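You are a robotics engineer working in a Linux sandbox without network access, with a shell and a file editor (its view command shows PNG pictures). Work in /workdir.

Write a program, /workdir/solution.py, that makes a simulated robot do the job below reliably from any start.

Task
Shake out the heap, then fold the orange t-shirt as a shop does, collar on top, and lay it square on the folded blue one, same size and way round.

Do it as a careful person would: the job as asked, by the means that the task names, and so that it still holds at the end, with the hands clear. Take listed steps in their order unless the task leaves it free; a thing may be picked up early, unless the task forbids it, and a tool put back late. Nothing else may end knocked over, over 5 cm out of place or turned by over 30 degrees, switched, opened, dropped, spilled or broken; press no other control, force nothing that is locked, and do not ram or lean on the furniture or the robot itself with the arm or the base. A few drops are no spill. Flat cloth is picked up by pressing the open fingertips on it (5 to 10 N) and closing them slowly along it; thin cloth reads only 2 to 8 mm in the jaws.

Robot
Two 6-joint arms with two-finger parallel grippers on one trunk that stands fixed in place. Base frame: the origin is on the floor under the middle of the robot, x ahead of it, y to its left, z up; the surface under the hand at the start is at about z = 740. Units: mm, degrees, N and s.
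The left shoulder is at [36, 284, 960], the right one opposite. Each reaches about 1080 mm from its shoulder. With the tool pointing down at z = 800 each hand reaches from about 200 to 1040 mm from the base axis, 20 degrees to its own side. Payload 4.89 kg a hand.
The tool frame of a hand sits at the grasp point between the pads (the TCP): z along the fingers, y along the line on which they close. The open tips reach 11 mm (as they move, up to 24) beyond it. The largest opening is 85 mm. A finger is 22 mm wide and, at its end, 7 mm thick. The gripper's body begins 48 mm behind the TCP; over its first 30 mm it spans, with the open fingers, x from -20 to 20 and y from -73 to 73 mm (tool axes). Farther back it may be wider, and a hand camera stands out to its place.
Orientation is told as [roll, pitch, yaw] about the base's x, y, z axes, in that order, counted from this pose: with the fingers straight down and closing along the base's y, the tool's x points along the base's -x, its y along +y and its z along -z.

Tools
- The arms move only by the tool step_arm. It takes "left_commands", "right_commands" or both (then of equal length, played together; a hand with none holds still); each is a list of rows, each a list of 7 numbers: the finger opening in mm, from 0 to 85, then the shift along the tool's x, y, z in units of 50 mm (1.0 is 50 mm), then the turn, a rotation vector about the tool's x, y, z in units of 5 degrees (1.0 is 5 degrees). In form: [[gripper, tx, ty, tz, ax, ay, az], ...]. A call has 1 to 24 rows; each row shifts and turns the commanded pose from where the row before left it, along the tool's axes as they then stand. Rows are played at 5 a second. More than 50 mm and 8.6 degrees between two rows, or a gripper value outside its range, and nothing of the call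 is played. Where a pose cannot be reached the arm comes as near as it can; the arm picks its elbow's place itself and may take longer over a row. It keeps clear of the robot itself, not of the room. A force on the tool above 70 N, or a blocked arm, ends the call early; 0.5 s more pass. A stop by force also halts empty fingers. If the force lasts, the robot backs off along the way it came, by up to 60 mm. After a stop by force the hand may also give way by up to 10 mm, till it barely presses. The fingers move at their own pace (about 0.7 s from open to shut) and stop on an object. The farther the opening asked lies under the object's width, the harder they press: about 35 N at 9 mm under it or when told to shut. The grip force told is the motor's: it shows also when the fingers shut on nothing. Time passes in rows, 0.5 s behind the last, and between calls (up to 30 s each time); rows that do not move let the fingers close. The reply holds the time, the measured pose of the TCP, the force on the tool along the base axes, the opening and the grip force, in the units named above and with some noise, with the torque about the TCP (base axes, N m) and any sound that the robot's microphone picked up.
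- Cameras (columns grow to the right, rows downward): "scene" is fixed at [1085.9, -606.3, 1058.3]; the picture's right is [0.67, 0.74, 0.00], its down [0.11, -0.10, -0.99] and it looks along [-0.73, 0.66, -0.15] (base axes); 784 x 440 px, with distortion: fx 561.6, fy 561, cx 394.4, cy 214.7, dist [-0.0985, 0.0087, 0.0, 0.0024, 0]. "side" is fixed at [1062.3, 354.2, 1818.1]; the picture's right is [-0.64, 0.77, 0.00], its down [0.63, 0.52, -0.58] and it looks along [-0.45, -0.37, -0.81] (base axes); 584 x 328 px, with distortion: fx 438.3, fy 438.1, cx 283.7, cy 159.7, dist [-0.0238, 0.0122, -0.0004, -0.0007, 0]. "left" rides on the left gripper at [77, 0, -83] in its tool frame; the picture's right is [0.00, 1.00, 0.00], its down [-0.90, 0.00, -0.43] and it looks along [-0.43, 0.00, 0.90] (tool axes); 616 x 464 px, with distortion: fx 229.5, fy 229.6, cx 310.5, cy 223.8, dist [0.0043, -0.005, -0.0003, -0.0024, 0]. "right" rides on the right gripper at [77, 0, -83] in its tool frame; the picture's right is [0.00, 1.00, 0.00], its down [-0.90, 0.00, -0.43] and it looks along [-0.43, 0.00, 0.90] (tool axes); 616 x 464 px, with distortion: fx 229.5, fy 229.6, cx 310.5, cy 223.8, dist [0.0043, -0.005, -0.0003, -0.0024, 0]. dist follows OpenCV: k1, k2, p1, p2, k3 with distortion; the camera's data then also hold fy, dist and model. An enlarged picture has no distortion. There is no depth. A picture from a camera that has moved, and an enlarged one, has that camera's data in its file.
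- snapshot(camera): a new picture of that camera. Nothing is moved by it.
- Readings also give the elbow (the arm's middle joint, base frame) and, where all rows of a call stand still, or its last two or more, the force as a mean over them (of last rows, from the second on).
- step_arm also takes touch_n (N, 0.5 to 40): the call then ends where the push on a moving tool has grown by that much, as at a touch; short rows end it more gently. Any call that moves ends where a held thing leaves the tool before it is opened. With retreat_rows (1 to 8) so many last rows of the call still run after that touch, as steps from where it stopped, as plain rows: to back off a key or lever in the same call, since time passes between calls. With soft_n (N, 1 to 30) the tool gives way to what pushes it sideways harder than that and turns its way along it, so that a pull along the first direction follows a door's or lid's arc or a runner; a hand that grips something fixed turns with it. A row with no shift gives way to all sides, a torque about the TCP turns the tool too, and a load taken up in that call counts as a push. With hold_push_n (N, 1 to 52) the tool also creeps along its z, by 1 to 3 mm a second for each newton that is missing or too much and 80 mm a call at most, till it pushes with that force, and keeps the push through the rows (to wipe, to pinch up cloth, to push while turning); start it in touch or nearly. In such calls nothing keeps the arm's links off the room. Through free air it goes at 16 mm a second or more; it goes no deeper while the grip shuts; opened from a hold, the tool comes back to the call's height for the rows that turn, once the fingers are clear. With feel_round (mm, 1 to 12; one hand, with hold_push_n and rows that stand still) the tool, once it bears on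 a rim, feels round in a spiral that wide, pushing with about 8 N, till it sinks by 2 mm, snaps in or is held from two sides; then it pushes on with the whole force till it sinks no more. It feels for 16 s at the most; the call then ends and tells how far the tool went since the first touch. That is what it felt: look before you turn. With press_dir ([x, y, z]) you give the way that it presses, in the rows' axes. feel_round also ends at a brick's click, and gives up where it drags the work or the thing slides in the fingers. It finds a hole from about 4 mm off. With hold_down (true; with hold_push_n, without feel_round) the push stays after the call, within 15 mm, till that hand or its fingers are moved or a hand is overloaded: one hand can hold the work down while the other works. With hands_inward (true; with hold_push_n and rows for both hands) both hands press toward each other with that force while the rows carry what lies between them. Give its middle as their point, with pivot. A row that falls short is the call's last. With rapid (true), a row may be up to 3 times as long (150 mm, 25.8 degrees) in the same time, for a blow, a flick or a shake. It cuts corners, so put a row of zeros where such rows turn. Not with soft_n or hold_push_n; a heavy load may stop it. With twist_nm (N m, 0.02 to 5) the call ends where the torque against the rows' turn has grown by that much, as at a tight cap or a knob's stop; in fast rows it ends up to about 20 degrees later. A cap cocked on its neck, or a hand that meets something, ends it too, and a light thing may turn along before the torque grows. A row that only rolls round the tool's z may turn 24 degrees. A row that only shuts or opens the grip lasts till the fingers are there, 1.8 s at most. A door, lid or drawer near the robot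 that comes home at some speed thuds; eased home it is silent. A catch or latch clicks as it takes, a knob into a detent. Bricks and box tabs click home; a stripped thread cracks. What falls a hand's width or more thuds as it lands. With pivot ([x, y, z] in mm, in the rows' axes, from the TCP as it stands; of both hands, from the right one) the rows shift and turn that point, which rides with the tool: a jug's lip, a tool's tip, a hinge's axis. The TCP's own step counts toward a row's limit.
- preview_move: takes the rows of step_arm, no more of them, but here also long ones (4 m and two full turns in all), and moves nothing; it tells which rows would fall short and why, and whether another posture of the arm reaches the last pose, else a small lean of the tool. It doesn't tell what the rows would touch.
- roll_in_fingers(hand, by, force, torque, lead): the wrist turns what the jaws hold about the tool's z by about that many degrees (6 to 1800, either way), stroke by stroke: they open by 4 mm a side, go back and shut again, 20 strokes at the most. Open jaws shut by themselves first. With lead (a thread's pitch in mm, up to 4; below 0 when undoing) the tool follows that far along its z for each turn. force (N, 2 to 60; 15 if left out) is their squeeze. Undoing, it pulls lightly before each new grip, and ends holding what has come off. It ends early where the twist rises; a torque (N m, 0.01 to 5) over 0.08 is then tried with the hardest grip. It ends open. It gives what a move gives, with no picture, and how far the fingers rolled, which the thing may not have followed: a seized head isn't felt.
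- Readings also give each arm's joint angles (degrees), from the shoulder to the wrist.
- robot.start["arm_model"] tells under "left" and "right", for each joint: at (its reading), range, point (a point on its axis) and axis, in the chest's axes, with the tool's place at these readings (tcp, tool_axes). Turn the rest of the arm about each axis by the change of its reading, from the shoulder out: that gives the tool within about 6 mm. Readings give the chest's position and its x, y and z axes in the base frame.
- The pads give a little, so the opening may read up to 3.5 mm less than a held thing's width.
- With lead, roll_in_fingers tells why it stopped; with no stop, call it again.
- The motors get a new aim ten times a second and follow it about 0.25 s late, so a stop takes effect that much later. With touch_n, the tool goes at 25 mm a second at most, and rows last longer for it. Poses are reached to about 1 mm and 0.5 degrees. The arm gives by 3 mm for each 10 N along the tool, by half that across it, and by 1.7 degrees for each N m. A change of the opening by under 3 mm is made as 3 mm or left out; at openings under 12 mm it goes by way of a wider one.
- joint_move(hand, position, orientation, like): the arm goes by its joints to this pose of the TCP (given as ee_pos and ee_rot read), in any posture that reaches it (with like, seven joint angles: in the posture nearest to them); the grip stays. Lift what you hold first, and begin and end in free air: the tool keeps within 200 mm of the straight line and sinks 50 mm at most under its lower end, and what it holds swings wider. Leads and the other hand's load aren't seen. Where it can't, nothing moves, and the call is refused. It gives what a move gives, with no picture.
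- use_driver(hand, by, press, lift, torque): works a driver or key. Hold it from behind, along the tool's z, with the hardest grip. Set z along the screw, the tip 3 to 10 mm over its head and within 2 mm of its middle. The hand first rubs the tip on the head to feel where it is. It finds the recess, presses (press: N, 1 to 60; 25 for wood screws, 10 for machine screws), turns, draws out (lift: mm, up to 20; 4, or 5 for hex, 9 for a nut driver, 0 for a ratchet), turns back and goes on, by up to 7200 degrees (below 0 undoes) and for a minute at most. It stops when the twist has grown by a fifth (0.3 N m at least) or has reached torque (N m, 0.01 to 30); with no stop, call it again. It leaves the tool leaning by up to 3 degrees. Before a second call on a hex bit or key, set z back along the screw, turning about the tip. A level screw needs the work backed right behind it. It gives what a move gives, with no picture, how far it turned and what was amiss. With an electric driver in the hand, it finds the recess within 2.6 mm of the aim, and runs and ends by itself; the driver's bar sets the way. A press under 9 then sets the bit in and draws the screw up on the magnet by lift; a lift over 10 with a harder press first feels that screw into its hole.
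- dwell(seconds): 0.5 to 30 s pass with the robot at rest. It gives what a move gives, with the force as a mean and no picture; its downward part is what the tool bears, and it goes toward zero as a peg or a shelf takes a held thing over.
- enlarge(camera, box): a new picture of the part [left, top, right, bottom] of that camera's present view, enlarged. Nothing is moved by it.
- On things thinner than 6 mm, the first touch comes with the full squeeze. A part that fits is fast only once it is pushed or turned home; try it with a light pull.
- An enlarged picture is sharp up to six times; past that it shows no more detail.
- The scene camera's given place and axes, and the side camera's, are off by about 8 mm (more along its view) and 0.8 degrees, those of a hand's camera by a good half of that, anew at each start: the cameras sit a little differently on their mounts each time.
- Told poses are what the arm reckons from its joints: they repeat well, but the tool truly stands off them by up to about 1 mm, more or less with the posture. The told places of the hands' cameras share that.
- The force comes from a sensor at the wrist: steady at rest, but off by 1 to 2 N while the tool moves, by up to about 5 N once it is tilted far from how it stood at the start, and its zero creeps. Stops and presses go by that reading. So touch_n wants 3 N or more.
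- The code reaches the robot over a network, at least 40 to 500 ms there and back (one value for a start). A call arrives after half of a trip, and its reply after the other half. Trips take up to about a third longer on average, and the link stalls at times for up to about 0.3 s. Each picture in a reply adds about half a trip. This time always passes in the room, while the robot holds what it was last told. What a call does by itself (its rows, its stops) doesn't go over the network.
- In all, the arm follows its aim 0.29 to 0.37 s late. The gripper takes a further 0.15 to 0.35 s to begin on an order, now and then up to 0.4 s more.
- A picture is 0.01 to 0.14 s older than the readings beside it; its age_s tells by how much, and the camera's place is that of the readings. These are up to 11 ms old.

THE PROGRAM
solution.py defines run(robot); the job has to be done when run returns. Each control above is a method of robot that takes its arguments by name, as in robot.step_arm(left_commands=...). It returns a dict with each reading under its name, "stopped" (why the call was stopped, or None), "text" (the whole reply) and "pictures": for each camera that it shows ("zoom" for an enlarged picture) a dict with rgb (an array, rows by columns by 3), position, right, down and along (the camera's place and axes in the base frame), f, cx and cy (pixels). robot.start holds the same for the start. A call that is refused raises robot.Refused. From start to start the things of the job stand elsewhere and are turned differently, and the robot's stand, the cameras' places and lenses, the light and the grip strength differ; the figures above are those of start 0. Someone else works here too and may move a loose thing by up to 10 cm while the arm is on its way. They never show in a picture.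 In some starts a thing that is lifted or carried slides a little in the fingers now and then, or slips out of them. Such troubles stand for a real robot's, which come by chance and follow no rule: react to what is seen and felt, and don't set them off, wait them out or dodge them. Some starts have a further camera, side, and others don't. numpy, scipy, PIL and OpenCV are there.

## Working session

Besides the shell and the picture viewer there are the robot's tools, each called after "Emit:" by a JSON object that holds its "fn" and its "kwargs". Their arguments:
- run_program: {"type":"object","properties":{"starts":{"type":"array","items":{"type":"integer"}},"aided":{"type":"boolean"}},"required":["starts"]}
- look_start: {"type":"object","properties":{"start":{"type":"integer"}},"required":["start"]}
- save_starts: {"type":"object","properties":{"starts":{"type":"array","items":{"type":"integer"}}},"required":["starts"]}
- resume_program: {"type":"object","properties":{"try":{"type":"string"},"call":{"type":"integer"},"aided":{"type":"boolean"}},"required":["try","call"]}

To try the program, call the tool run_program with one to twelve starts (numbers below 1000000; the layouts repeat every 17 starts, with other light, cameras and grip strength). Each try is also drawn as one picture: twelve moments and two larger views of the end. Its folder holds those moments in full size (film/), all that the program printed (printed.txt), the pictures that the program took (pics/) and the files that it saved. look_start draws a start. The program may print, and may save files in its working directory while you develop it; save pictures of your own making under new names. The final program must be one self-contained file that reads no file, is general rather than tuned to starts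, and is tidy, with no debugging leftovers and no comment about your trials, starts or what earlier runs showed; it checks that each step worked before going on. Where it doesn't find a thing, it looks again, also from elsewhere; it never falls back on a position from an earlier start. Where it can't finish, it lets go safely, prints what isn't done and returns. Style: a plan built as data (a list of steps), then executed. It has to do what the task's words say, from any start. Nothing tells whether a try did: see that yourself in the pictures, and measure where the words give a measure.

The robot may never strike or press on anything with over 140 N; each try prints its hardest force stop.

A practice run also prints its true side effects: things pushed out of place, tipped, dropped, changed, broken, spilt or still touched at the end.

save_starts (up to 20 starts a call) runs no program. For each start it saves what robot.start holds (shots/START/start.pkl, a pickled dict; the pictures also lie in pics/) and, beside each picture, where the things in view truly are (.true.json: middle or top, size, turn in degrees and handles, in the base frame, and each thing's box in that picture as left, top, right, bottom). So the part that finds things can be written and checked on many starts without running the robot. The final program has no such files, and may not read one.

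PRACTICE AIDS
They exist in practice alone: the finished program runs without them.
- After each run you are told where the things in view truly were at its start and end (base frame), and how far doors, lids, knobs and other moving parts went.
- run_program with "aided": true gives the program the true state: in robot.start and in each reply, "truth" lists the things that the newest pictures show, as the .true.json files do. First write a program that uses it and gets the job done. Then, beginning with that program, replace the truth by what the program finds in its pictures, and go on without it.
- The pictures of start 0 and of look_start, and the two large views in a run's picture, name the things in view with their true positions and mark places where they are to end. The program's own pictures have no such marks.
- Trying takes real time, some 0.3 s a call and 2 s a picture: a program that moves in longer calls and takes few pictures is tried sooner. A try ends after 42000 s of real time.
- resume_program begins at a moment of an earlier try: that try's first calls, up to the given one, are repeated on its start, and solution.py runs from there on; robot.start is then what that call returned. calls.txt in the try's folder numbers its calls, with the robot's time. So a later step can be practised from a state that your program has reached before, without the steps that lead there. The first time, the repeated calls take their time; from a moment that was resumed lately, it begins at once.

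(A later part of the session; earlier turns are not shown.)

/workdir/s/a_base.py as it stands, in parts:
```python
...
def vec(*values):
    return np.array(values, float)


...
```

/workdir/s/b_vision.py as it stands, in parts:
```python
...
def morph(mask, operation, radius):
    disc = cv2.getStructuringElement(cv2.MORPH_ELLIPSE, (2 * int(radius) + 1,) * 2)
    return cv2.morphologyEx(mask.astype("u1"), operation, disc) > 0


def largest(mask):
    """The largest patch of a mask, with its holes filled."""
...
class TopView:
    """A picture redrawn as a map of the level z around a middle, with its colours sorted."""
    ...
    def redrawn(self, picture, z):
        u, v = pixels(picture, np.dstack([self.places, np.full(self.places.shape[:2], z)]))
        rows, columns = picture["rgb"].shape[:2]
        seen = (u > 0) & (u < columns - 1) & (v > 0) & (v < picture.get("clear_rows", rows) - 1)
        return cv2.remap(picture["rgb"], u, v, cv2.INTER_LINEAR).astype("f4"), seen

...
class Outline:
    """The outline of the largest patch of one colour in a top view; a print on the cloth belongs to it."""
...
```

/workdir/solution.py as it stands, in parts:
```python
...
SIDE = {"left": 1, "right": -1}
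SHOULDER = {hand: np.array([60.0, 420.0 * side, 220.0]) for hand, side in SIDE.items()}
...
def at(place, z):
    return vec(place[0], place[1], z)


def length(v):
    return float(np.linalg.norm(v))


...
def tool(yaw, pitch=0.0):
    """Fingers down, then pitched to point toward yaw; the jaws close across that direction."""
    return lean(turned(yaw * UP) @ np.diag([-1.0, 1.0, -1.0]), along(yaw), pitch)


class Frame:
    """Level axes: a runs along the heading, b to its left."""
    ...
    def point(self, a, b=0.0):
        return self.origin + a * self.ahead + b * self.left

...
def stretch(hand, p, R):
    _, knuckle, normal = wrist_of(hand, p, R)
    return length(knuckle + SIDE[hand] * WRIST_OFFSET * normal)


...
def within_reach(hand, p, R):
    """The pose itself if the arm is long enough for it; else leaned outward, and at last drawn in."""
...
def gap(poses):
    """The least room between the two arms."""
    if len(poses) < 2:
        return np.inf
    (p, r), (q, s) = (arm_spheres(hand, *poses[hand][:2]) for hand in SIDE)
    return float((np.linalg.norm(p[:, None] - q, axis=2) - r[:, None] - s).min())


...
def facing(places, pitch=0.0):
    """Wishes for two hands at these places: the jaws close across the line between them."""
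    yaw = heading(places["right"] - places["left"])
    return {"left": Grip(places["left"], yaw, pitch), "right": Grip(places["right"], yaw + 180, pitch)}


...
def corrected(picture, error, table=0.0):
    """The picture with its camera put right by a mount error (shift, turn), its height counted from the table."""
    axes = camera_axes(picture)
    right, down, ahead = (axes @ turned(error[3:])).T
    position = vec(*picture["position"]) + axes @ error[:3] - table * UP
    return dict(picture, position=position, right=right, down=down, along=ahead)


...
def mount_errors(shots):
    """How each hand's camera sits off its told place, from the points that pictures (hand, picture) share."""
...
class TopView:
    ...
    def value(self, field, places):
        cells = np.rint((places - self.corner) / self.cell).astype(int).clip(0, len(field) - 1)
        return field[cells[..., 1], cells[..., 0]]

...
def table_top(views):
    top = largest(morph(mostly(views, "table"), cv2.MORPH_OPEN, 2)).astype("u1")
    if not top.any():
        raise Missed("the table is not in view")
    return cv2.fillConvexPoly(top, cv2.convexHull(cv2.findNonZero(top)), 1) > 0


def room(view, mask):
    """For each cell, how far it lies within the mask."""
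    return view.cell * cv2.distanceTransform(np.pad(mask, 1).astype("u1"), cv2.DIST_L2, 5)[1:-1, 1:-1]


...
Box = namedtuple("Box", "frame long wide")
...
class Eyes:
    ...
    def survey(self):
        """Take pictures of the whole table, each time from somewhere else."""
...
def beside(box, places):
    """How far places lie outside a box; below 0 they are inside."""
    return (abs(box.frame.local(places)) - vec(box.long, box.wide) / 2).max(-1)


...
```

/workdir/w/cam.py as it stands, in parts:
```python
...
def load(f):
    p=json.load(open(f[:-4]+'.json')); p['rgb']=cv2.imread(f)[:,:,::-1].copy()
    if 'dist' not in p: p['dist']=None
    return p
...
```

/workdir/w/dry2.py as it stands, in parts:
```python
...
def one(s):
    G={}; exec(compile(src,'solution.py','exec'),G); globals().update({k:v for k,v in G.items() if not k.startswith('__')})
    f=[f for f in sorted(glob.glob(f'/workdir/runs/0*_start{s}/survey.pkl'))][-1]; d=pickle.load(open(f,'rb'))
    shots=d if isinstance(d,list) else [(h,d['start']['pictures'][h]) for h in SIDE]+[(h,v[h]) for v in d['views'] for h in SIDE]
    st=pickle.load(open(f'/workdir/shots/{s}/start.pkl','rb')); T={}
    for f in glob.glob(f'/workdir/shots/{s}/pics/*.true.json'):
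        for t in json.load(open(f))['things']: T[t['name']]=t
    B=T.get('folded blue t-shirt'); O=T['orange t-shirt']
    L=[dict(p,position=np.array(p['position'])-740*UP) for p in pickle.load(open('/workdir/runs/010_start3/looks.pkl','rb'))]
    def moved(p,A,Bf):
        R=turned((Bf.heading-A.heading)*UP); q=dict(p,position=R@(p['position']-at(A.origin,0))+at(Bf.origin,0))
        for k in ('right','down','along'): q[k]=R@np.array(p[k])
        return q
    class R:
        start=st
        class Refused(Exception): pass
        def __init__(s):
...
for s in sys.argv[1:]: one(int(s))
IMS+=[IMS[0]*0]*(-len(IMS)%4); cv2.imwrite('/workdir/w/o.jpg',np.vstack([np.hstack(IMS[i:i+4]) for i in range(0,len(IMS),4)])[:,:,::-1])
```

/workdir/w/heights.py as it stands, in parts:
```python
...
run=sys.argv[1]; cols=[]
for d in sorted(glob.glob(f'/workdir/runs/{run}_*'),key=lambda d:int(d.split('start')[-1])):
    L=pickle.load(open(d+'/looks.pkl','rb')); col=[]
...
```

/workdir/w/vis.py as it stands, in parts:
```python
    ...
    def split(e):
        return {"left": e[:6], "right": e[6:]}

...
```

```bash
cd /workdir; cat > w/looks.py <<'E'
import sys,glob,pickle
exec(open('/workdir/s/a_base.py').read()); exec(open('/workdir/s/b_vision.py').read())
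# usage: looks.py run size first last span [starts..]: one row per start; span 0 = fit
run=sys.argv[1]; N=int(sys.argv[2]); a,z=int(sys.argv[3]),int(sys.argv[4]); span=float(sys.argv[5]); only=sys.argv[6:]
rows=[]
for d in sorted(glob.glob(f'/workdir/runs/{run}_*'),key=lambda d:int(d.split('start')[-1])):
    s=d.split('start')[-1]
    if only and s not in only: continue
    ims=[]
    L=[(i,p) for i,p in enumerate(pickle.load(open(d+'/looks.pkl','rb'))) if p.get('colour')!='blue']
    for i,p in L[a:z or None]:
        zz=740+p.get('z',10)
        v=TopView(p,vec(700,-100),800,zz,5.); m=largest(morph(v.orange,cv2.MORPH_OPEN,1))
        if not m.any(): m=v.seen
        q=v.places[m]; c=(q.min(0)+q.max(0))/2; sp=span or max(np.ptp(q,axis=0).max()*1.15,330)
        v=TopView(p,c,sp/2,zz,sp/N/1.5); rgb=v.redrawn(p,zz)[0].astype('u1')
        im=cv2.resize(np.ascontiguousarray(rgb.transpose(1,0,2)[::-1,::-1]),(N,N),interpolation=cv2.INTER_AREA)
        cv2.putText(im,f'{s}:{i}',(2,14),0,.5,(255,255,0),1); ims.append(im)
    if ims: rows.append(ims)
W=max(1,1600//N); rows=[r[i:i+W] for r in rows for i in range(0,len(r),W)]
n=max(map(len,rows)); rows=[r+[np.zeros((N,N,3),'u1')]*(n-len(r)) for r in rows]
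img=np.hstack([np.vstack(r) for r in rows]) if n<len(rows) and len(rows)*N<=1900 and n<4 else np.vstack([np.hstack(r) for r in rows])
cv2.imwrite('/workdir/w/o.jpg',img[:,:,::-1],[1,90])
E
python w/looks.py 011 200 1 9 0; for s in 21 30; do echo == $s; grep -v "^  [0-9]*s " runs/011_start$s/log.txt | cut -c1-135 | head -28; done
```

```text
== 21
STEP look round
LOOK 0 blue z 44.0 area 35419 print 0 whole True box [580.7 248.7] 0.0 216x177 {'centre': [581.0, 248.0, 779.0], 'yaw': -91.0}
  table 740.2150108821188 work [ 690. -160.] 25 pile [580.71514893 248.74810791] 0.0 (215.896484375, 176.99998474121094) 44.0
STEP shake out the heap
LOOK 1 orange z 3.0 area 31212 print 66 whole True box [777.9 -62.7] 150.9 235x184 {'centre': [776.0, -64.0, 772.0], 'corners': [[670.0
   glance 0 0 seen 1.0
   glance 0 0 seen 1.0
LOOK 2 orange z 3.0 area 100367 print 5 whole True box [ 658.8 -174.6] 113.3 485x299 {'centre': [619.0, -203.0, 747.0], 'corners': [[43
STEP spread the shirt
   glance 0 0 seen 1.0
   glance 0 0 seen 1.0
LOOK 3 orange z 3.0 area 142306 print 10 whole True box [ 692.  -149.9] -67.4 470x432 {'centre': [685.0, -160.0, 744.0], 'corners': [[4
  extent [-427.   11.] [[-163.0, 161.0], [-159.0, 161.0], [-158.0, 162.0], [-226.0, 244.0], [-186.0, 195.0]]
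STEP lay it face down
STEP fold in the far side
   glance 0 0 seen 1.0
LOOK 4 orange z 3.0 area 111112 print 6 whole True box [ 679.3 -112.9] -170.4 413x330 {'centre': [670.0, -135.0, 746.0], 'corners': [[4
  TROUBLE Spoilt the fold lies 76 mm off
STEP spread the shirt
LOOK 5 orange z 3.0 area 111255 print 2 whole True box [ 678.6 -110.5] -169.5 413x329 {'centre': [670.0, -135.0, 746.0], 'corners': [[4
  TROUBLE Spoilt the hem does not show
STEP shake out the heap
LOOK 6 orange z 3.0 area 111248 print 4 whole True box [ 678.6 -111.4] -169.9 413x329 {'centre': [670.0, -135.0, 746.0], 'corners': [[4
   glance 0 0 seen 1.0
   glance 0 0 seen 1.0
LOOK 7 orange z 3.0 area 96650 print 82 whole True box [ 636.2 -154.8] -61.0 527x291 {'centre': [608.0, -177.0, 745.0], 'corners': [[40
  TROUBLE Spoilt the hem does not show yet
STEP shake out the heap
== 30
STEP look round
LOOK 0 blue z 42.0 area 35986 print 0 whole True box [535.9  96.9] 3.4 218x179 {'centre': [536.0, 96.0, 779.0], 'yaw': -87.0}
  table 739.6151936521902 work [ 690. -240.] 45 pile [535.89782715  96.9183197 ] 3.398829936981201 (217.6763153076172, 179.194274902343
STEP shake out the heap
LOOK 1 orange z 3.0 area 29694 print 59 whole True box [ 679.6 -178.9] 115.3 242x164 {'centre': [679.0, -181.0, 772.0], 'corners': [[59
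   glance 0 0 seen 1.0
   glance 0 0 seen 1.0
LOOK 2 orange z 3.0 area 99236 print 2 whole True box [ 673.4 -257.4] -47.0 485x292 {'centre': [647.0, -293.0, 747.0], 'corners': [[409
STEP spread the shirt
   glance 0 0 seen 1.0
   glance 0 0 seen 1.0
LOOK 3 orange z 3.0 area 133928 print 8 whole True box [ 691.3 -228.5] -45.0 449x423 {'centre': [689.0, -232.0, 745.0], 'corners': [[47
  extent [-419.    6.] [[-164.0, 160.0], [-158.0, 165.0], [-149.0, 171.0], [-210.0, 228.0], [-170.0, 166.0]]
STEP lay it face down
STEP fold in the far side
   glance 0 0 seen 1.0
LOOK 4 orange z 3.0 area 109585 print 8 whole True box [ 675.8 -194.4] -148.5 399x331 {'centre': [671.0, -220.0, 747.0], 'corners': [[4
   glance 0 0 seen 1.0
LOOK 5 orange z 3.0 area 104971 print 10 whole True box [ 659.3 -184.7] -141.3 414x324 {'centre': [672.0, -219.0, 747.0], 'corners': [[
  TROUBLE Spoilt the fold lies 26 mm off
STEP spread the shirt
LOOK 6 orange z 3.0 area 104970 print 11 whole True box [ 659.6 -184.6] -141.4 414x324 {'centre': [672.0, -219.0, 747.0], 'corners': [[
  TROUBLE Spoilt the hem does not show
STEP shake out the heap
LOOK 7 orange z 3.0 area 104970 print 8 whole True box [ 659.5 -184.7] -141.4 414x324 {'centre': [672.0, -219.0, 747.0], 'corners': [[4
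   glance 0 0 seen 1.0
   glance 0 0 seen 1.0
LOOK 8 orange z 3.0 area 87994 print 0 whole True box [ 651.8 -270.6] 136.0 485x268 {'centre': [641.0, -323.0, 747.0], 'corners': [[388
```

View /workdir/w/o.jpg

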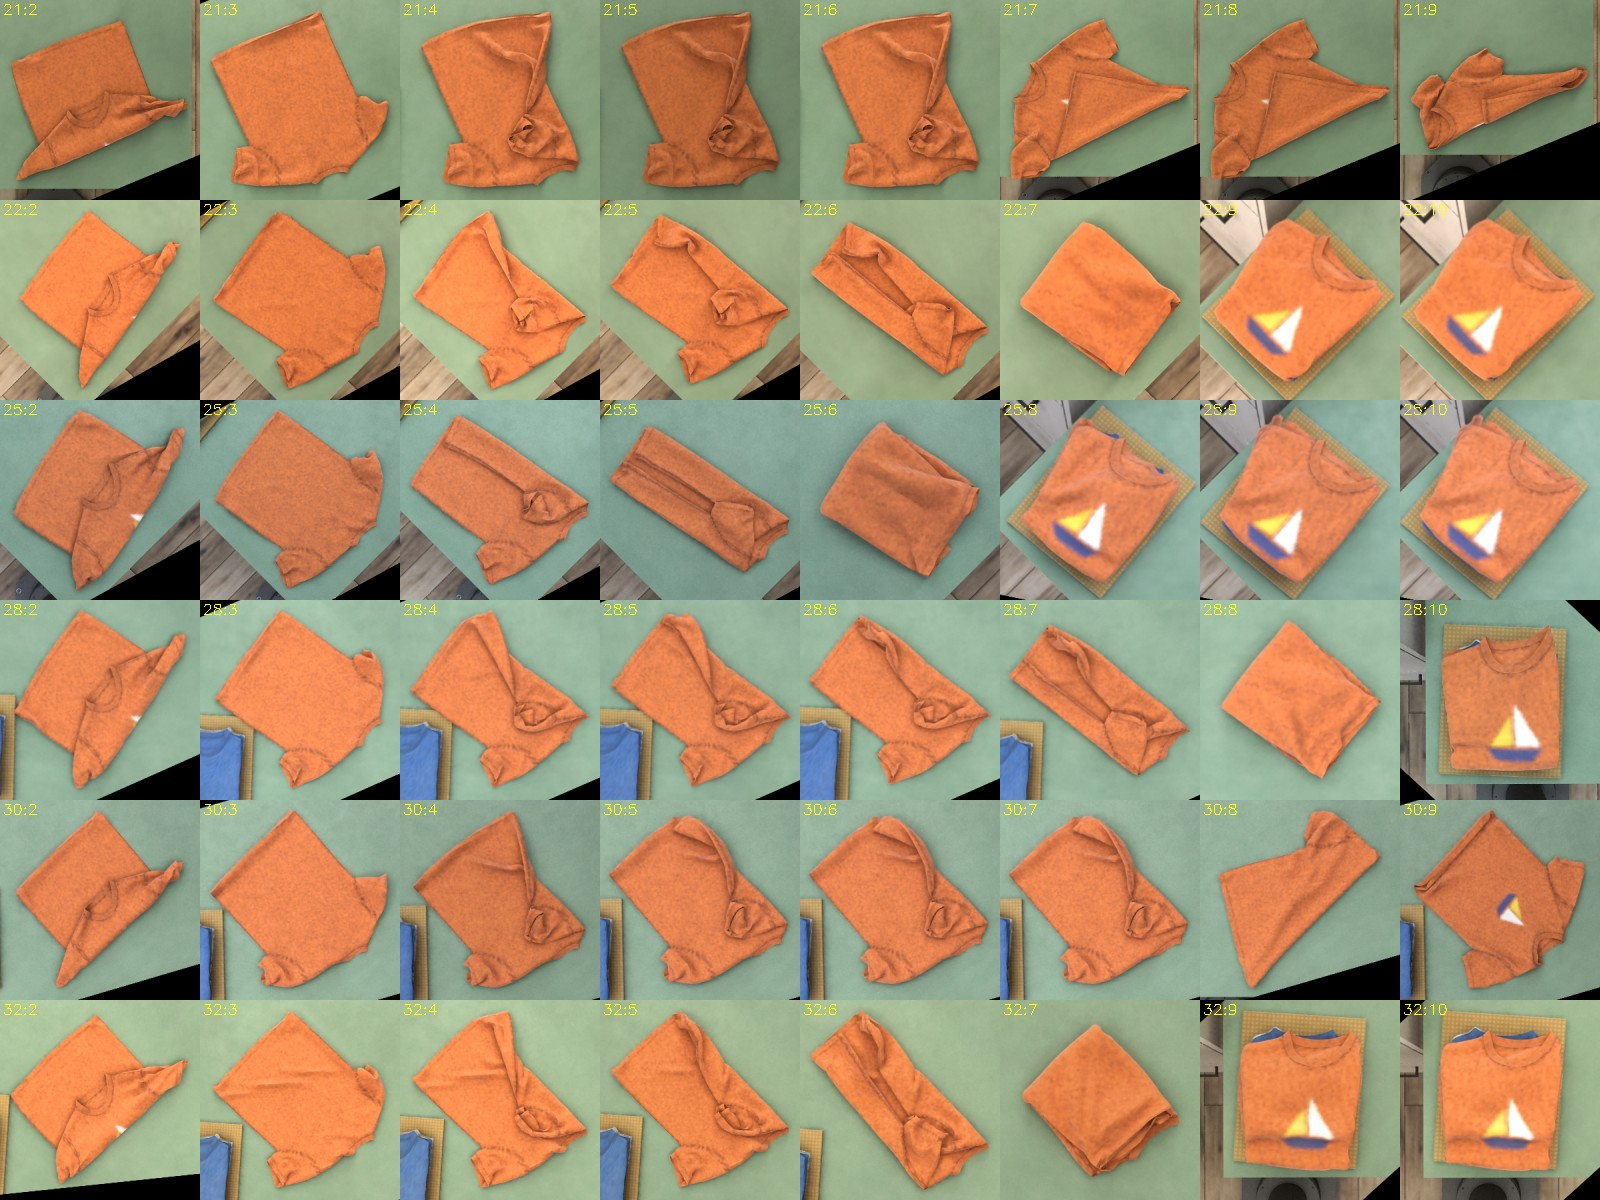

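```bash
cd /workdir; python - <<'E'
import pickle,numpy as np,cv2
exec(open('s/a_base.py').read()); exec(open('s/b_vision.py').read())
ims=[]
for s,idx in ((25,(0,5,6,8)),(22,(0,6,7,9))):
    L=pickle.load(open(f'runs/011_start{s}/looks.pkl','rb')); row=[]
    for i in idx:
        p=L[i]; z=740+p['z']; col=p['colour']
        v=TopView(p,vec(700,-100),800,z,5.); q=v.places[largest(getattr(v,col))]; c=(q.min(0)+q.max(0))/2; half=np.ptp(q,axis=0).max()*.58
        v=TopView(p,c,half,z,half/200); rgb=v.redrawn(p,z)[0].astype('u1')[:400,:400].copy()
        if col=='blue':
            o=Outline(v,v.blue); 
            for r in o.ring[::4]: cv2.circle(rgb,tuple(np.rint((r-v.corner)/v.cell).astype(int).tolist()),0,(255,0,0))
        row.append(np.ascontiguousarray(rgb.transpose(1,0,2)[::-1,::-1]))
    ims.append(np.hstack(row))
cv2.imwrite('w/o.jpg',np.vstack(ims)[:,:,::-1],[1,90])
E
sed -n '/STEP shake/,/STEP square/p' runs/011_start25/log.txt | grep -v glance | grep -v "w85.*w85" | cut -c1-200 | head -50
```

```text
STEP shake out the heap
LOOK 1 orange z 3.0 area 30867 print 50 whole True box [766.4 -97.8] 118.0 233x184 {'centre': [767.0, -97.0, 772.0], 'corners': [[702.0, -5.0, 744.0], [754.0, -224.0, 748.0], [834.0, -183.0, 742.0], [
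  35s w97 n8  |l [750, 5, 150] [0, 0, -86] F[0, 0, 0] w30.4 |r [765, -208, 150] [0, 0, 94] F[0, 0, 1] w30.4
  39s w156 n6  |l [751, 4, 4] [0, 0, -86] F[-1, 0, 11] w2.9 |r [767, -207, 3] [-1, 0, 94] F[1, 0, 9] w3.2
  42s w241 n8  |l [558, -9, 400] [0, 0, -35] F[0, 0, 0] w2.9 |r [731, -131, 399] [0, 0, 145] F[0, 0, 0] w3.2
  48s w409 n14 stopped in row 14 (left hand): the force on the tool changed by as muc |l [453, 65, 399] [0, 0, -35] F[3, -2, 0] w2.9 |r [836, -204, 400] [-3, 3, 145] F[-2, 2, 0] w3.2
  51s w466 n8  |l [460, 57, 430] [0, 0, -35] F[1, 0, 0] w2.9 |r [827, -200, 430] [-5, 4, 144] F[0, 0, 0] w3.2
  55s w557 n13  |l [330, -131, 12] [0, 0, -35] F[1, 0, 1] w2.9 |r [695, -388, 13] [0, 0, 145] F[-1, 0, 1] w3.2
  57s w618 n3  |l [323, -127, 65] [0, 0, -35] F[0, 0, 0] w45.2 |r [702, -392, 65] [0, 0, 145] F[0, 0, 0] w45.6
LOOK 2 orange z 3.0 area 95040 print 89 whole True box [ 573.5 -166.6] 147.2 476x285 {'centre': [545.0, -198.0, 747.0], 'corners': [[508.0, 30.0, 742.0], [319.0, -127.0, 746.0], [715.0, -388.0, 747.0]
STEP spread the shirt
  63s w643 n7  |l [517, 11, 150] [0, 0, -32] F[0, 0, 0] w28.3 |r [738, -130, 150] [0, 0, 147] F[-1, 0, 1] w28.3
  67s w708 n6  |l [518, 9, 3] [0, 0, -32] F[-1, -2, 10] w2.5 |r [739, -130, 2] [0, 0, 148] F[0, -1, 6] w2.9
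  70s w824 n9  |l [394, -183, 334] [0, 0, -35] F[1, -1, 0] w2.5 |r [623, -342, 335] [0, 0, 145] F[-1, 0, 0] w2.5
  73s w913 n12  |l [612, 122, 4] [0, -1, -35] F[0, -1, 1] w2.5 |r [839, -36, 4] [0, 0, 145] F[-1, 0, 1] w2.5
  76s w962 n3  |l [605, 127, 65] [0, 0, -35] F[0, 0, 0] w30.4 |r [845, -40, 65] [0, 0, 145] F[0, 0, 0] w29.6
  78s w970 n7  |l [421, 600, 418] [0, 0, 0] F[0, 0, 0] w84.7 |r [610, -119, 532] [0, 1, 28] F[0, 0, 1] w85.1
LOOK 3 orange z 3.0 area 141308 print 5 whole True box [ 636.1 -112.2] 39.4 447x444 {'centre': [605.0, -120.0, 744.0], 'corners': [[348.0, -62.0, 742.0], [622.0, -334.0, 743.0], [859.0, -32.0, 748.0],
  extent [-425.   10.] [[-160.0, 160.0], [-161.0, 162.0], [-158.0, 163.0], [-221.0, 243.0], [-182.0, 195.0]]
STEP lay it face down
STEP fold in the far side
  82s w981 n8  |l [839, -47, 151] [3, 0, -125] F[0, 0, 0] w27.9 |r [726, -308, 150] [0, 0, 55] F[0, 0, 1] w28.3
  85s w1037 n6  |l [840, -43, 4] [0, 0, -125] F[-1, 1, 9] w3.6 |r [726, -307, 3] [0, 0, 55] F[-2, 0, 11] w2.5
  90s w1203 n12  |l [742, 24, 14] [30, 0, -125] F[1, -1, 2] w3.2 |r [541, -179, 16] [-30, 0, 55] F[2, 0, -1] w2.5
  94s w1260 n7  |l [708, 48, 74] [10, 0, -125] F[0, 0, 0] w22.4 |r [507, -155, 76] [-10, 0, 55] F[0, 0, 0] w22.4
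  96s w1269 n8  |l [419, 599, 421] [0, 0, 0] F[0, 0, -1] w85.1 |r [611, -118, 532] [0, 1, 29] F[0, 0, 1] w84.7
LOOK 4 orange z 3.0 area 107080 print 5 whole True box [550.  -63.6] -125.1 438x330 {'centre': [584.0, -102.0, 746.0], 'corners': [[615.0, 148.0, 742.0], [352.0, -71.0, 744.0], [561.0, -322.0, 749.0],
  extent [-423.   16.] [[-80.0, 151.0], [-84.0, 156.0], [-85.0, 160.0], [-84.0, 243.0], [-85.0, 187.0]]
STEP fold in the near side
  100s w1285 n7  |l [605, 119, 150] [0, 0, -125] F[0, 0, 0] w28.3 |r [368, -63, 150] [0, 0, 55] F[0, 0, 1] w27.9
  104s w1328 n6  |l [607, 117, 3] [0, 0, -125] F[1, -1, 9] w2.5 |r [371, -64, 2] [-1, 0, 55] F[1, -1, 11] w2.5
  108s w1407 n14  |l [680, 66, 15] [-30, 0, -125] F[0, 1, 0] w2.5 |r [585, -214, 25] [30, 0, 55] F[-1, -1, 3] w2.1
  111s w1470 n7  |l [715, 42, 74] [-10, 0, -125] F[0, 1, 0] w22.4 |r [619, -238, 85] [10, 0, 55] F[-1, -1, 1] w22.0
LOOK 5 orange z 3.0 area 73429 print 0 whole True box [ 611.2 -101.9] -124.0 443x176 {'centre': [605.0, -115.0, 749.0], 'corners': [[659.0, 118.0, 743.0], [436.0, -215.0, 748.0], [560.0, -319.0, 749.0
  extent [-420.   21.] [[-76.0, 95.0], [-79.0, 96.0], [-80.0, 94.0], [-81.0, 92.0], [-82.0, 92.0]]
STEP fold up the hem
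  116s w1488 n7  |l [675, 106, 150] [0, -14, -34] F[0, 0, 1] w34.4 |r [779, 35, 150] [0, -14, 146] F[0, 0, 1] w34.0
  120s w1537 n6  |l [676, 104, 7] [0, -14, -34] F[-1, -3, 13] w2.9 |r [781, 35, 4] [0, -14, 146] F[-1, -1, 5] w2.5
  124s w1616 n14  |l [448, -233, 29] [20, -13, -39] F[0, -1, 0] w2.9 |r [553, -304, 29] [-20, -13, 151] F[0, -1, 3] w2.5
  127s w1667 n6  |l [424, -268, 88] [7, -14, -36] F[0, 0, 0] w23.9 |r [529, -338, 89] [-7, -14, 148] F[0, 0, 2] w24.3
LOOK 6 orange z 12.0 area 37397 print 2 whole True box [ 548.  -194.2] -122.4 221x180 {'centre': [556.0, -187.0, 755.0], 'corners': [[530.0, -66.0, 770.0], [421.0, -240.0, 756.0], [567.0, -320.0, 760.
STEP lay it on the pile
LOOK 7 blue z 46.0 area 35951 print 0 whole True box [860.8 257.9] -38.0 217x179 {'centre': [862.0, 255.0, 779.0], 'yaw': -128.0}
  140s w1708 n8  |l [547, -78, 151] [0, -6, -32] F[0, 0, 0] w50.0 |r [654, -146, 150] [0, -16, 148] F[-1, 0, 1] w50.4
  144s w1769 n6  |l [547, -79, 9] [0, -6, -33] F[-1, -1, 10] w7.6 |r [654, -146, 9] [0, -16, 148] F[-2, 0, 9] w5.5
  150s w1976 n24  |l [968, 176, 291] [16, 16, -115] F[0, -1, 0] w6.1 |r [908, 71, 292] [-2, -36, 62] F[1, -2, 2] w4.8
  152s w2016 n2  |l [1021, 210, 291] [20, 28, -120] F[-1, -2, 0] w5.5 |r [943, 113, 292] [0, -44, 52] F[2, 0, 3] w4.8
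  157s w2149 n12  |l [829, 362, 63] [0, -6, -128] F[4, -2, 8] w6.1 |r [751, 265, 62] [0, -16, 52] F[2, -2, 4] w4.8
  160s w2267 n4  |l [814, 374, 147] [0, -6, -128] F[0, 0, 0] w35.5 |r [736, 276, 147] [0, -18, 52] F[0, -1, 1] w35.9
STEP square it up
```

View /workdir/w/o.jpg

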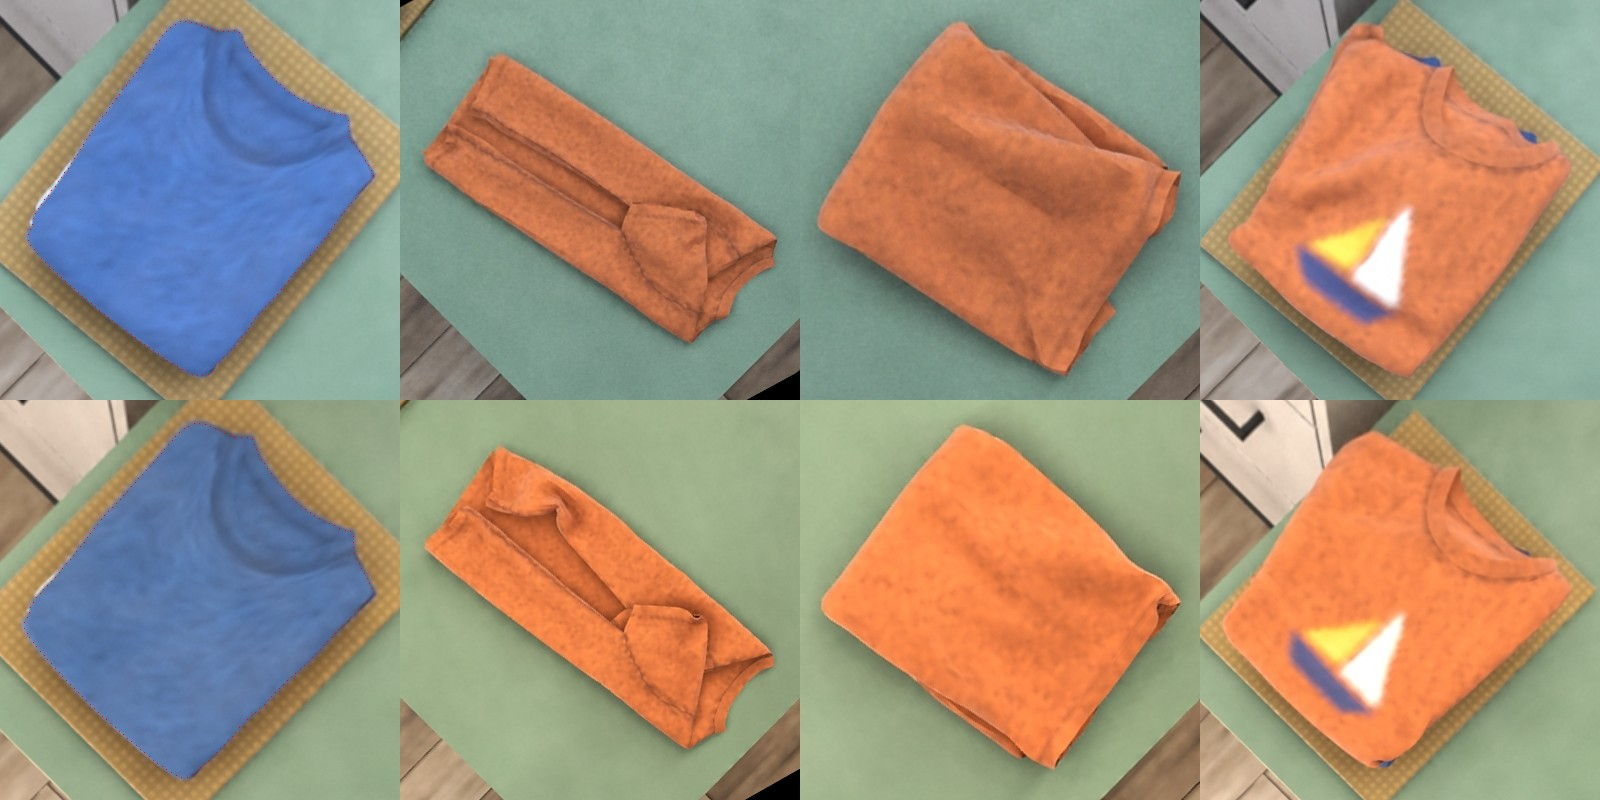

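```bash
cd /workdir; cat > w/t6.py <<'E'
import sys,pickle,glob,json
exec(open('solution.py').read().split('import pickle')[0])
FP=np.array([(a,sd*b) for sd in (1,-1) for a,b in [(208,0),(208,162),(0,162),(-55,225),(-120,235),(-170,180),(-222,60)]],float)
for s in map(int,sys.argv[1:]):
    d=pickle.load(open(sorted(glob.glob(f'runs/0*_start{s}/survey.pkl'))[-1],'rb'))
    shots=d if isinstance(d,list) else [(h,d['start']['pictures'][h]) for h in SIDE]+[(h,v[h]) for v in d['views'] for h in SIDE]
    E=mount_errors(shots)
    maps=[TopView(corrected(dict(p,clear_rows=258),E[h],740),vec(700,-50),850,0,5.) for h,p in shots[2:]]
    T={}
    for f in glob.glob(f'shots/{s%17}/pics/*.true.json'):
        for t in json.load(open(f))['things']: T[t['name']]=t
    B=T.get('folded blue t-shirt',dict(centre=[900,300],yaw=-134)); pile=Box(Frame(B['centre'],B['yaw']+90),229,189); print(s%17,B['centre'],B['yaw'])
    top=table_top(maps); v=maps[0]; free=np.minimum(room(v,top),beside(pile,v.places)-25)
    for h in range(25,76,10):
        res=[]
        for o in v.places[::2,::2][free[::2,::2]>150]:
            if o[0]>800: continue
            F=Frame(o,h); m=v.value(free,o+FP@np.array([F.ahead,F.left])).min()
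            if m>4: res.append((length(F.point(180,-145)-SHOULDER['left'][:2]),m,F))
        for dist,m,F in sorted(res,key=lambda r:r[0])[:1]:
            out=[]
            for l,r,z in [((-170,224),(-170,-224),12),((75,139),(75,-139),0),((-175,139),(-175,-139),335),((200,139),(200,-139),0),((180,145),(-105,220),0),((180,40),(-105,-40),20)]:
                w=facing({'left':F.point(*l),'right':F.point(*r)}); P={k:within_reach(k,at(g.place,z),tool(g.yaw)) for k,g in w.items()}
                out.append((round(gap(P)),round(max(stretch(k,at(g.place,z),tool(g.yaw)) for k,g in w.items()))))
            print('  ',h,F.origin,round(dist),'cuff',round(v.value(free,F.point(-170,224))),out)
E
python w/t6.py 32 21 30 28 22
```

```text
15 [469.0, -59.0, 779.0] -93.0
   25 [ 550. -360.] 1099 cuff 0 [(56, 583), (123, 689), (91, 768), (134, 728), (132, 715), (188, 816)]
   35 [ 560. -340.] 1065 cuff 0 [(32, 604), (114, 663), (84, 785), (125, 681), (146, 671), (192, 776)]
   45 [ 580. -340.] 1050 cuff 0 [(15, 653), (103, 663), (63, 824), (115, 661), (164, 651), (192, 759)]
   55 [ 630. -340.] 1054 cuff 40 [(18, 716), (94, 686), (52, 875), (104, 707), (180, 658), (192, 764)]
   65 [ 680. -340.] 1057 cuff 95 [(17, 782), (85, 715), (34, 930), (94, 747), (189, 669), (191, 772)]
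   75 [ 580. -430.] 1004 cuff 10 [(-11, 885), (75, 737), (-7, 1007), (80, 650), (188, 659), (162, 743)]
4 [581.0, 248.0, 779.0] -91.0
   25 [650. -60.] 975 cuff 0 [(304, 426), (166, 655), (155, 592), (168, 781), (101, 634), (154, 716)]
   35 [660. -30.] 952 cuff 0 [(292, 489), (156, 698), (140, 599), (163, 822), (109, 593), (165, 683)]
   45 [690. -30.] 959 cuff 0 [(260, 568), (140, 746), (121, 640), (154, 864), (121, 581), (180, 679)]
   55 [740. -30.] 981 cuff 50 [(205, 668), (124, 808), (105, 712), (143, 918), (136, 590), (189, 694)]
   65 [ 680. -140.] 946 cuff 0 [(95, 644), (103, 721), (83, 772), (109, 815), (173, 546), (192, 654)]
   75 [ 680. -130.] 907 cuff 10 [(62, 688), (93, 732), (76, 799), (97, 814), (187, 515), (192, 619)]
13 [536.0, 96.0, 779.0] -88.0
   25 [ 590. -220.] 1026 cuff 0 [(182, 471), (145, 614), (120, 672), (153, 677), (117, 657), (174, 751)]
   35 [ 610. -190.] 1000 cuff 0 [(170, 485), (136, 600), (110, 684), (144, 718), (127, 617), (184, 718)]
   45 [ 650. -170.] 996 cuff 15 [(155, 524), (125, 660), (100, 716), (133, 772), (139, 603), (190, 708)]
   55 [ 700. -170.] 1010 cuff 65 [(128, 618), (111, 722), (89, 770), (116, 823), (156, 611), (192, 718)]
   65 [ 630. -290.] 987 cuff 0 [(15, 717), (89, 644), (48, 869), (99, 712), (189, 598), (192, 701)]
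   75 [ 630. -280.] 944 cuff 10 [(5, 756), (82, 637), (32, 896), (91, 704), (191, 572), (187, 667)]
11 [415.0, 95.0, 779.0] -90.0
   25 [ 490. -210.] 948 cuff 0 [(139, 419), (147, 534), (114, 631), (155, 584), (120, 569), (179, 667)]
   35 [ 500. -190.] 917 cuff 0 [(110, 441), (137, 508), (104, 646), (146, 612), (133, 525), (188, 630)]
   45 [ 530. -180.] 906 cuff 0 [(84, 483), (125, 541), (95, 678), (135, 655), (147, 507), (192, 614)]
   55 [ 580. -180.] 915 cuff 45 [(72, 547), (112, 603), (86, 727), (122, 707), (164, 514), (192, 623)]
   65 [ 530. -290.] 910 cuff 0 [(-37, 686), (89, 584), (36, 836), (101, 616), (191, 528), (191, 628)]
   75 [ 520. -280.] 858 cuff 5 [(-42, 723), (83, 575), (27, 859), (93, 601), (191, 500), (185, 588)]
5 [900, 300] -134
   25 [ 640. -110.] 995 cuff 0 [(294, 410), (161, 630), (145, 618), (164, 755), (105, 645), (160, 731)]
   35 [ 630. -110.] 969 cuff 11 [(237, 449), (147, 641), (125, 636), (153, 763), (117, 595), (176, 691)]
   45 [ 610. -100.] 924 cuff 14 [(186, 479), (134, 644), (110, 648), (142, 761), (132, 533), (188, 637)]
   55 [600. -80.] 878 cuff 25 [(149, 520), (123, 659), (99, 660), (132, 770), (147, 478), (192, 586)]
   65 [610. -80.] 856 cuff 5 [(113, 578), (110, 680), (88, 696), (120, 782), (167, 454), (192, 563)]
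   75 [640. -90.] 853 cuff 0 [(74, 652), (97, 712), (79, 751), (107, 800), (185, 459), (192, 564)]
```

```bash
cd /workdir; grep -h glance runs/011_*/log.txt | sort | uniq -c | sort -rn | head; for s in 32 22 25 28; do echo == $s; grep  "^LOOK\|^STEP\|TROUBLE" runs/011_start$s/log.txt | sed -n '/STEP fold up/,$p' | sed 's/.corners.: \[\[.*\]\], .own/own/; s/whole True//; s/\.0//g' | cut -c1-220 | head -9; done; python w/looks.py 011 200 8 18 0 32 22 25 30
```

```text
     84    glance 0 0 seen 1.0
      2    glance 0 0 seen 0.99
      1    glance 576 0 seen 1.0
      1    glance 569 0 seen 1.0
      1    glance 10 0 seen 1.0
      1    glance 0 25 seen 1.0
== 32
STEP fold up the hem
LOOK 7 orange z 12 area 35581 print 0  box [ 597.3 -410.6] -139.4 214x181 {'centre': [604, -407, 754], own_corners': [[526, -466, 753], [573, -511, 755], [611, -375, 756], [599, -436, 757]], 'neck': [540, -499, 742], 'li
STEP lay it on the pile
LOOK 8 blue z 40 area 35787 print 0  box [467.2 -58.4] -1.8 217x178 {'centre': [469, -59, 779], 'yaw': -93}
STEP square it up
LOOK 9 orange z 52 area 41157 print 3425  box [457.6 -54.4] -1.2 230x204 {'centre': [446, -55, 803], own_corners': [[528, 35, 797], [525, -110, 797], [443, -37, 801], [480, -74, 800]], 'neck': [558, -87, 791], 'lies_open
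  TROUBLE Spoilt the shirt lies untidy on the pile, 230 by 204 mm
STEP shake out the heap
LOOK 10 orange z 52 area 41244 print 3412  box [458.1 -54.1] -2 232x202 {'centre': [446, -55, 803], own_corners': [[528, 35, 797], [525, -110, 797], [443, -37, 801], [480, -74, 800]], 'neck': [558, -87, 791], 'lies_open'
== 22
STEP fold up the hem
LOOK 7 orange z 12 area 36519 print 0  box [ 589.6 -176.3] -127.3 213x181 {'centre': [592, -167, 754], own_corners': [[517, -254, 743], [551, -271, 744], [562, -120, 747], [625, -211, 750]], 'neck': [538, -256, 742], 'li
STEP lay it on the pile
LOOK 8 blue z 44 area 35603 print 0  box [908.3 296.1] -43.3 216x179 {'centre': [911, 292, 779], 'yaw': -134}
STEP square it up
LOOK 9 orange z 56 area 42777 print 3372  box [915.5 304.3] -44.1 231x215 {'centre': [910, 305, 802], own_corners': [[1043, 318, 771], [915, 183, 791], [946, 317, 808], [968, 252, 800]], 'neck': [970, 215, 791], 'lies_op
  TROUBLE Spoilt the shirt lies untidy on the pile, 231 by 215 mm
STEP shake out the heap
LOOK 10 orange z 56 area 42762 print 3388  box [915.5 304.3] -44.1 231x215 {'centre': [910, 305, 802], own_corners': [[1043, 318, 771], [915, 183, 791], [946, 317, 808], [968, 252, 800]], 'neck': [970, 215, 791], 'lies_o
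== 25
STEP fold up the hem
LOOK 6 orange z 12 area 37397 print 2  box [ 548.  -194.2] -122.4 221x180 {'centre': [556, -187, 755], own_corners': [[461, -268, 742], [532, -299, 745], [550, -165, 750], [597, -222, 753]], 'neck': [510, -270, 742], 'li
STEP lay it on the pile
LOOK 7 blue z 46 area 35951 print 0  box [860.8 257.9] -38 217x179 {'centre': [862, 255, 779], 'yaw': -128}
STEP square it up
LOOK 8 orange z 58 area 39640 print 3924  box [860.2 265.8] -34.1 223x201 {'centre': [852, 265, 804], own_corners': [[996, 283, 797], [903, 174, 801], [861, 283, 804], [888, 209, 813]], 'neck': [924, 185, 799], 'lies_ope
LOOK 9 orange z 58 area 41939 print 4006  box [866. 263.] 53.7 222x220 {'centre': [860, 262, 802], own_corners': [[1014, 289, 781], [919, 170, 800], [870, 287, 804], [936, 223, 799]], 'neck': [921, 176, 805], 'lies_open'
  TROUBLE Spoilt the shirt lies untidy on the pile, 220 by 222 mm
STEP shake out the heap
== 28
STEP fold up the hem
LOOK 8 orange z 12 area 35662 print 0  box [ 538.8 -245. ] -127.6 208x182 {'centre': [544, -238, 754], own_corners': [[445, -308, 742], [501, -329, 744], [541, -183, 756], [552, -261, 758]], 'neck': [507, -340, 742], 'li
STEP lay it on the pile
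LOOK 9 blue z 42 area 35915 print 0  box [412.3  92.2] 0 217x179 {'centre': [413, 89, 779], 'yaw': -91}
STEP square it up
LOOK 10 orange z 54 area 39576 print 4203  box [417.   94.8] 5.4 234x192 {'centre': [405, 93, 802], own_corners': [[503, 152, 800], [509, 70, 797], [381, 126, 805], [438, 73, 800]], 'neck': [518, 67, 799], 'lies_open': 0
```

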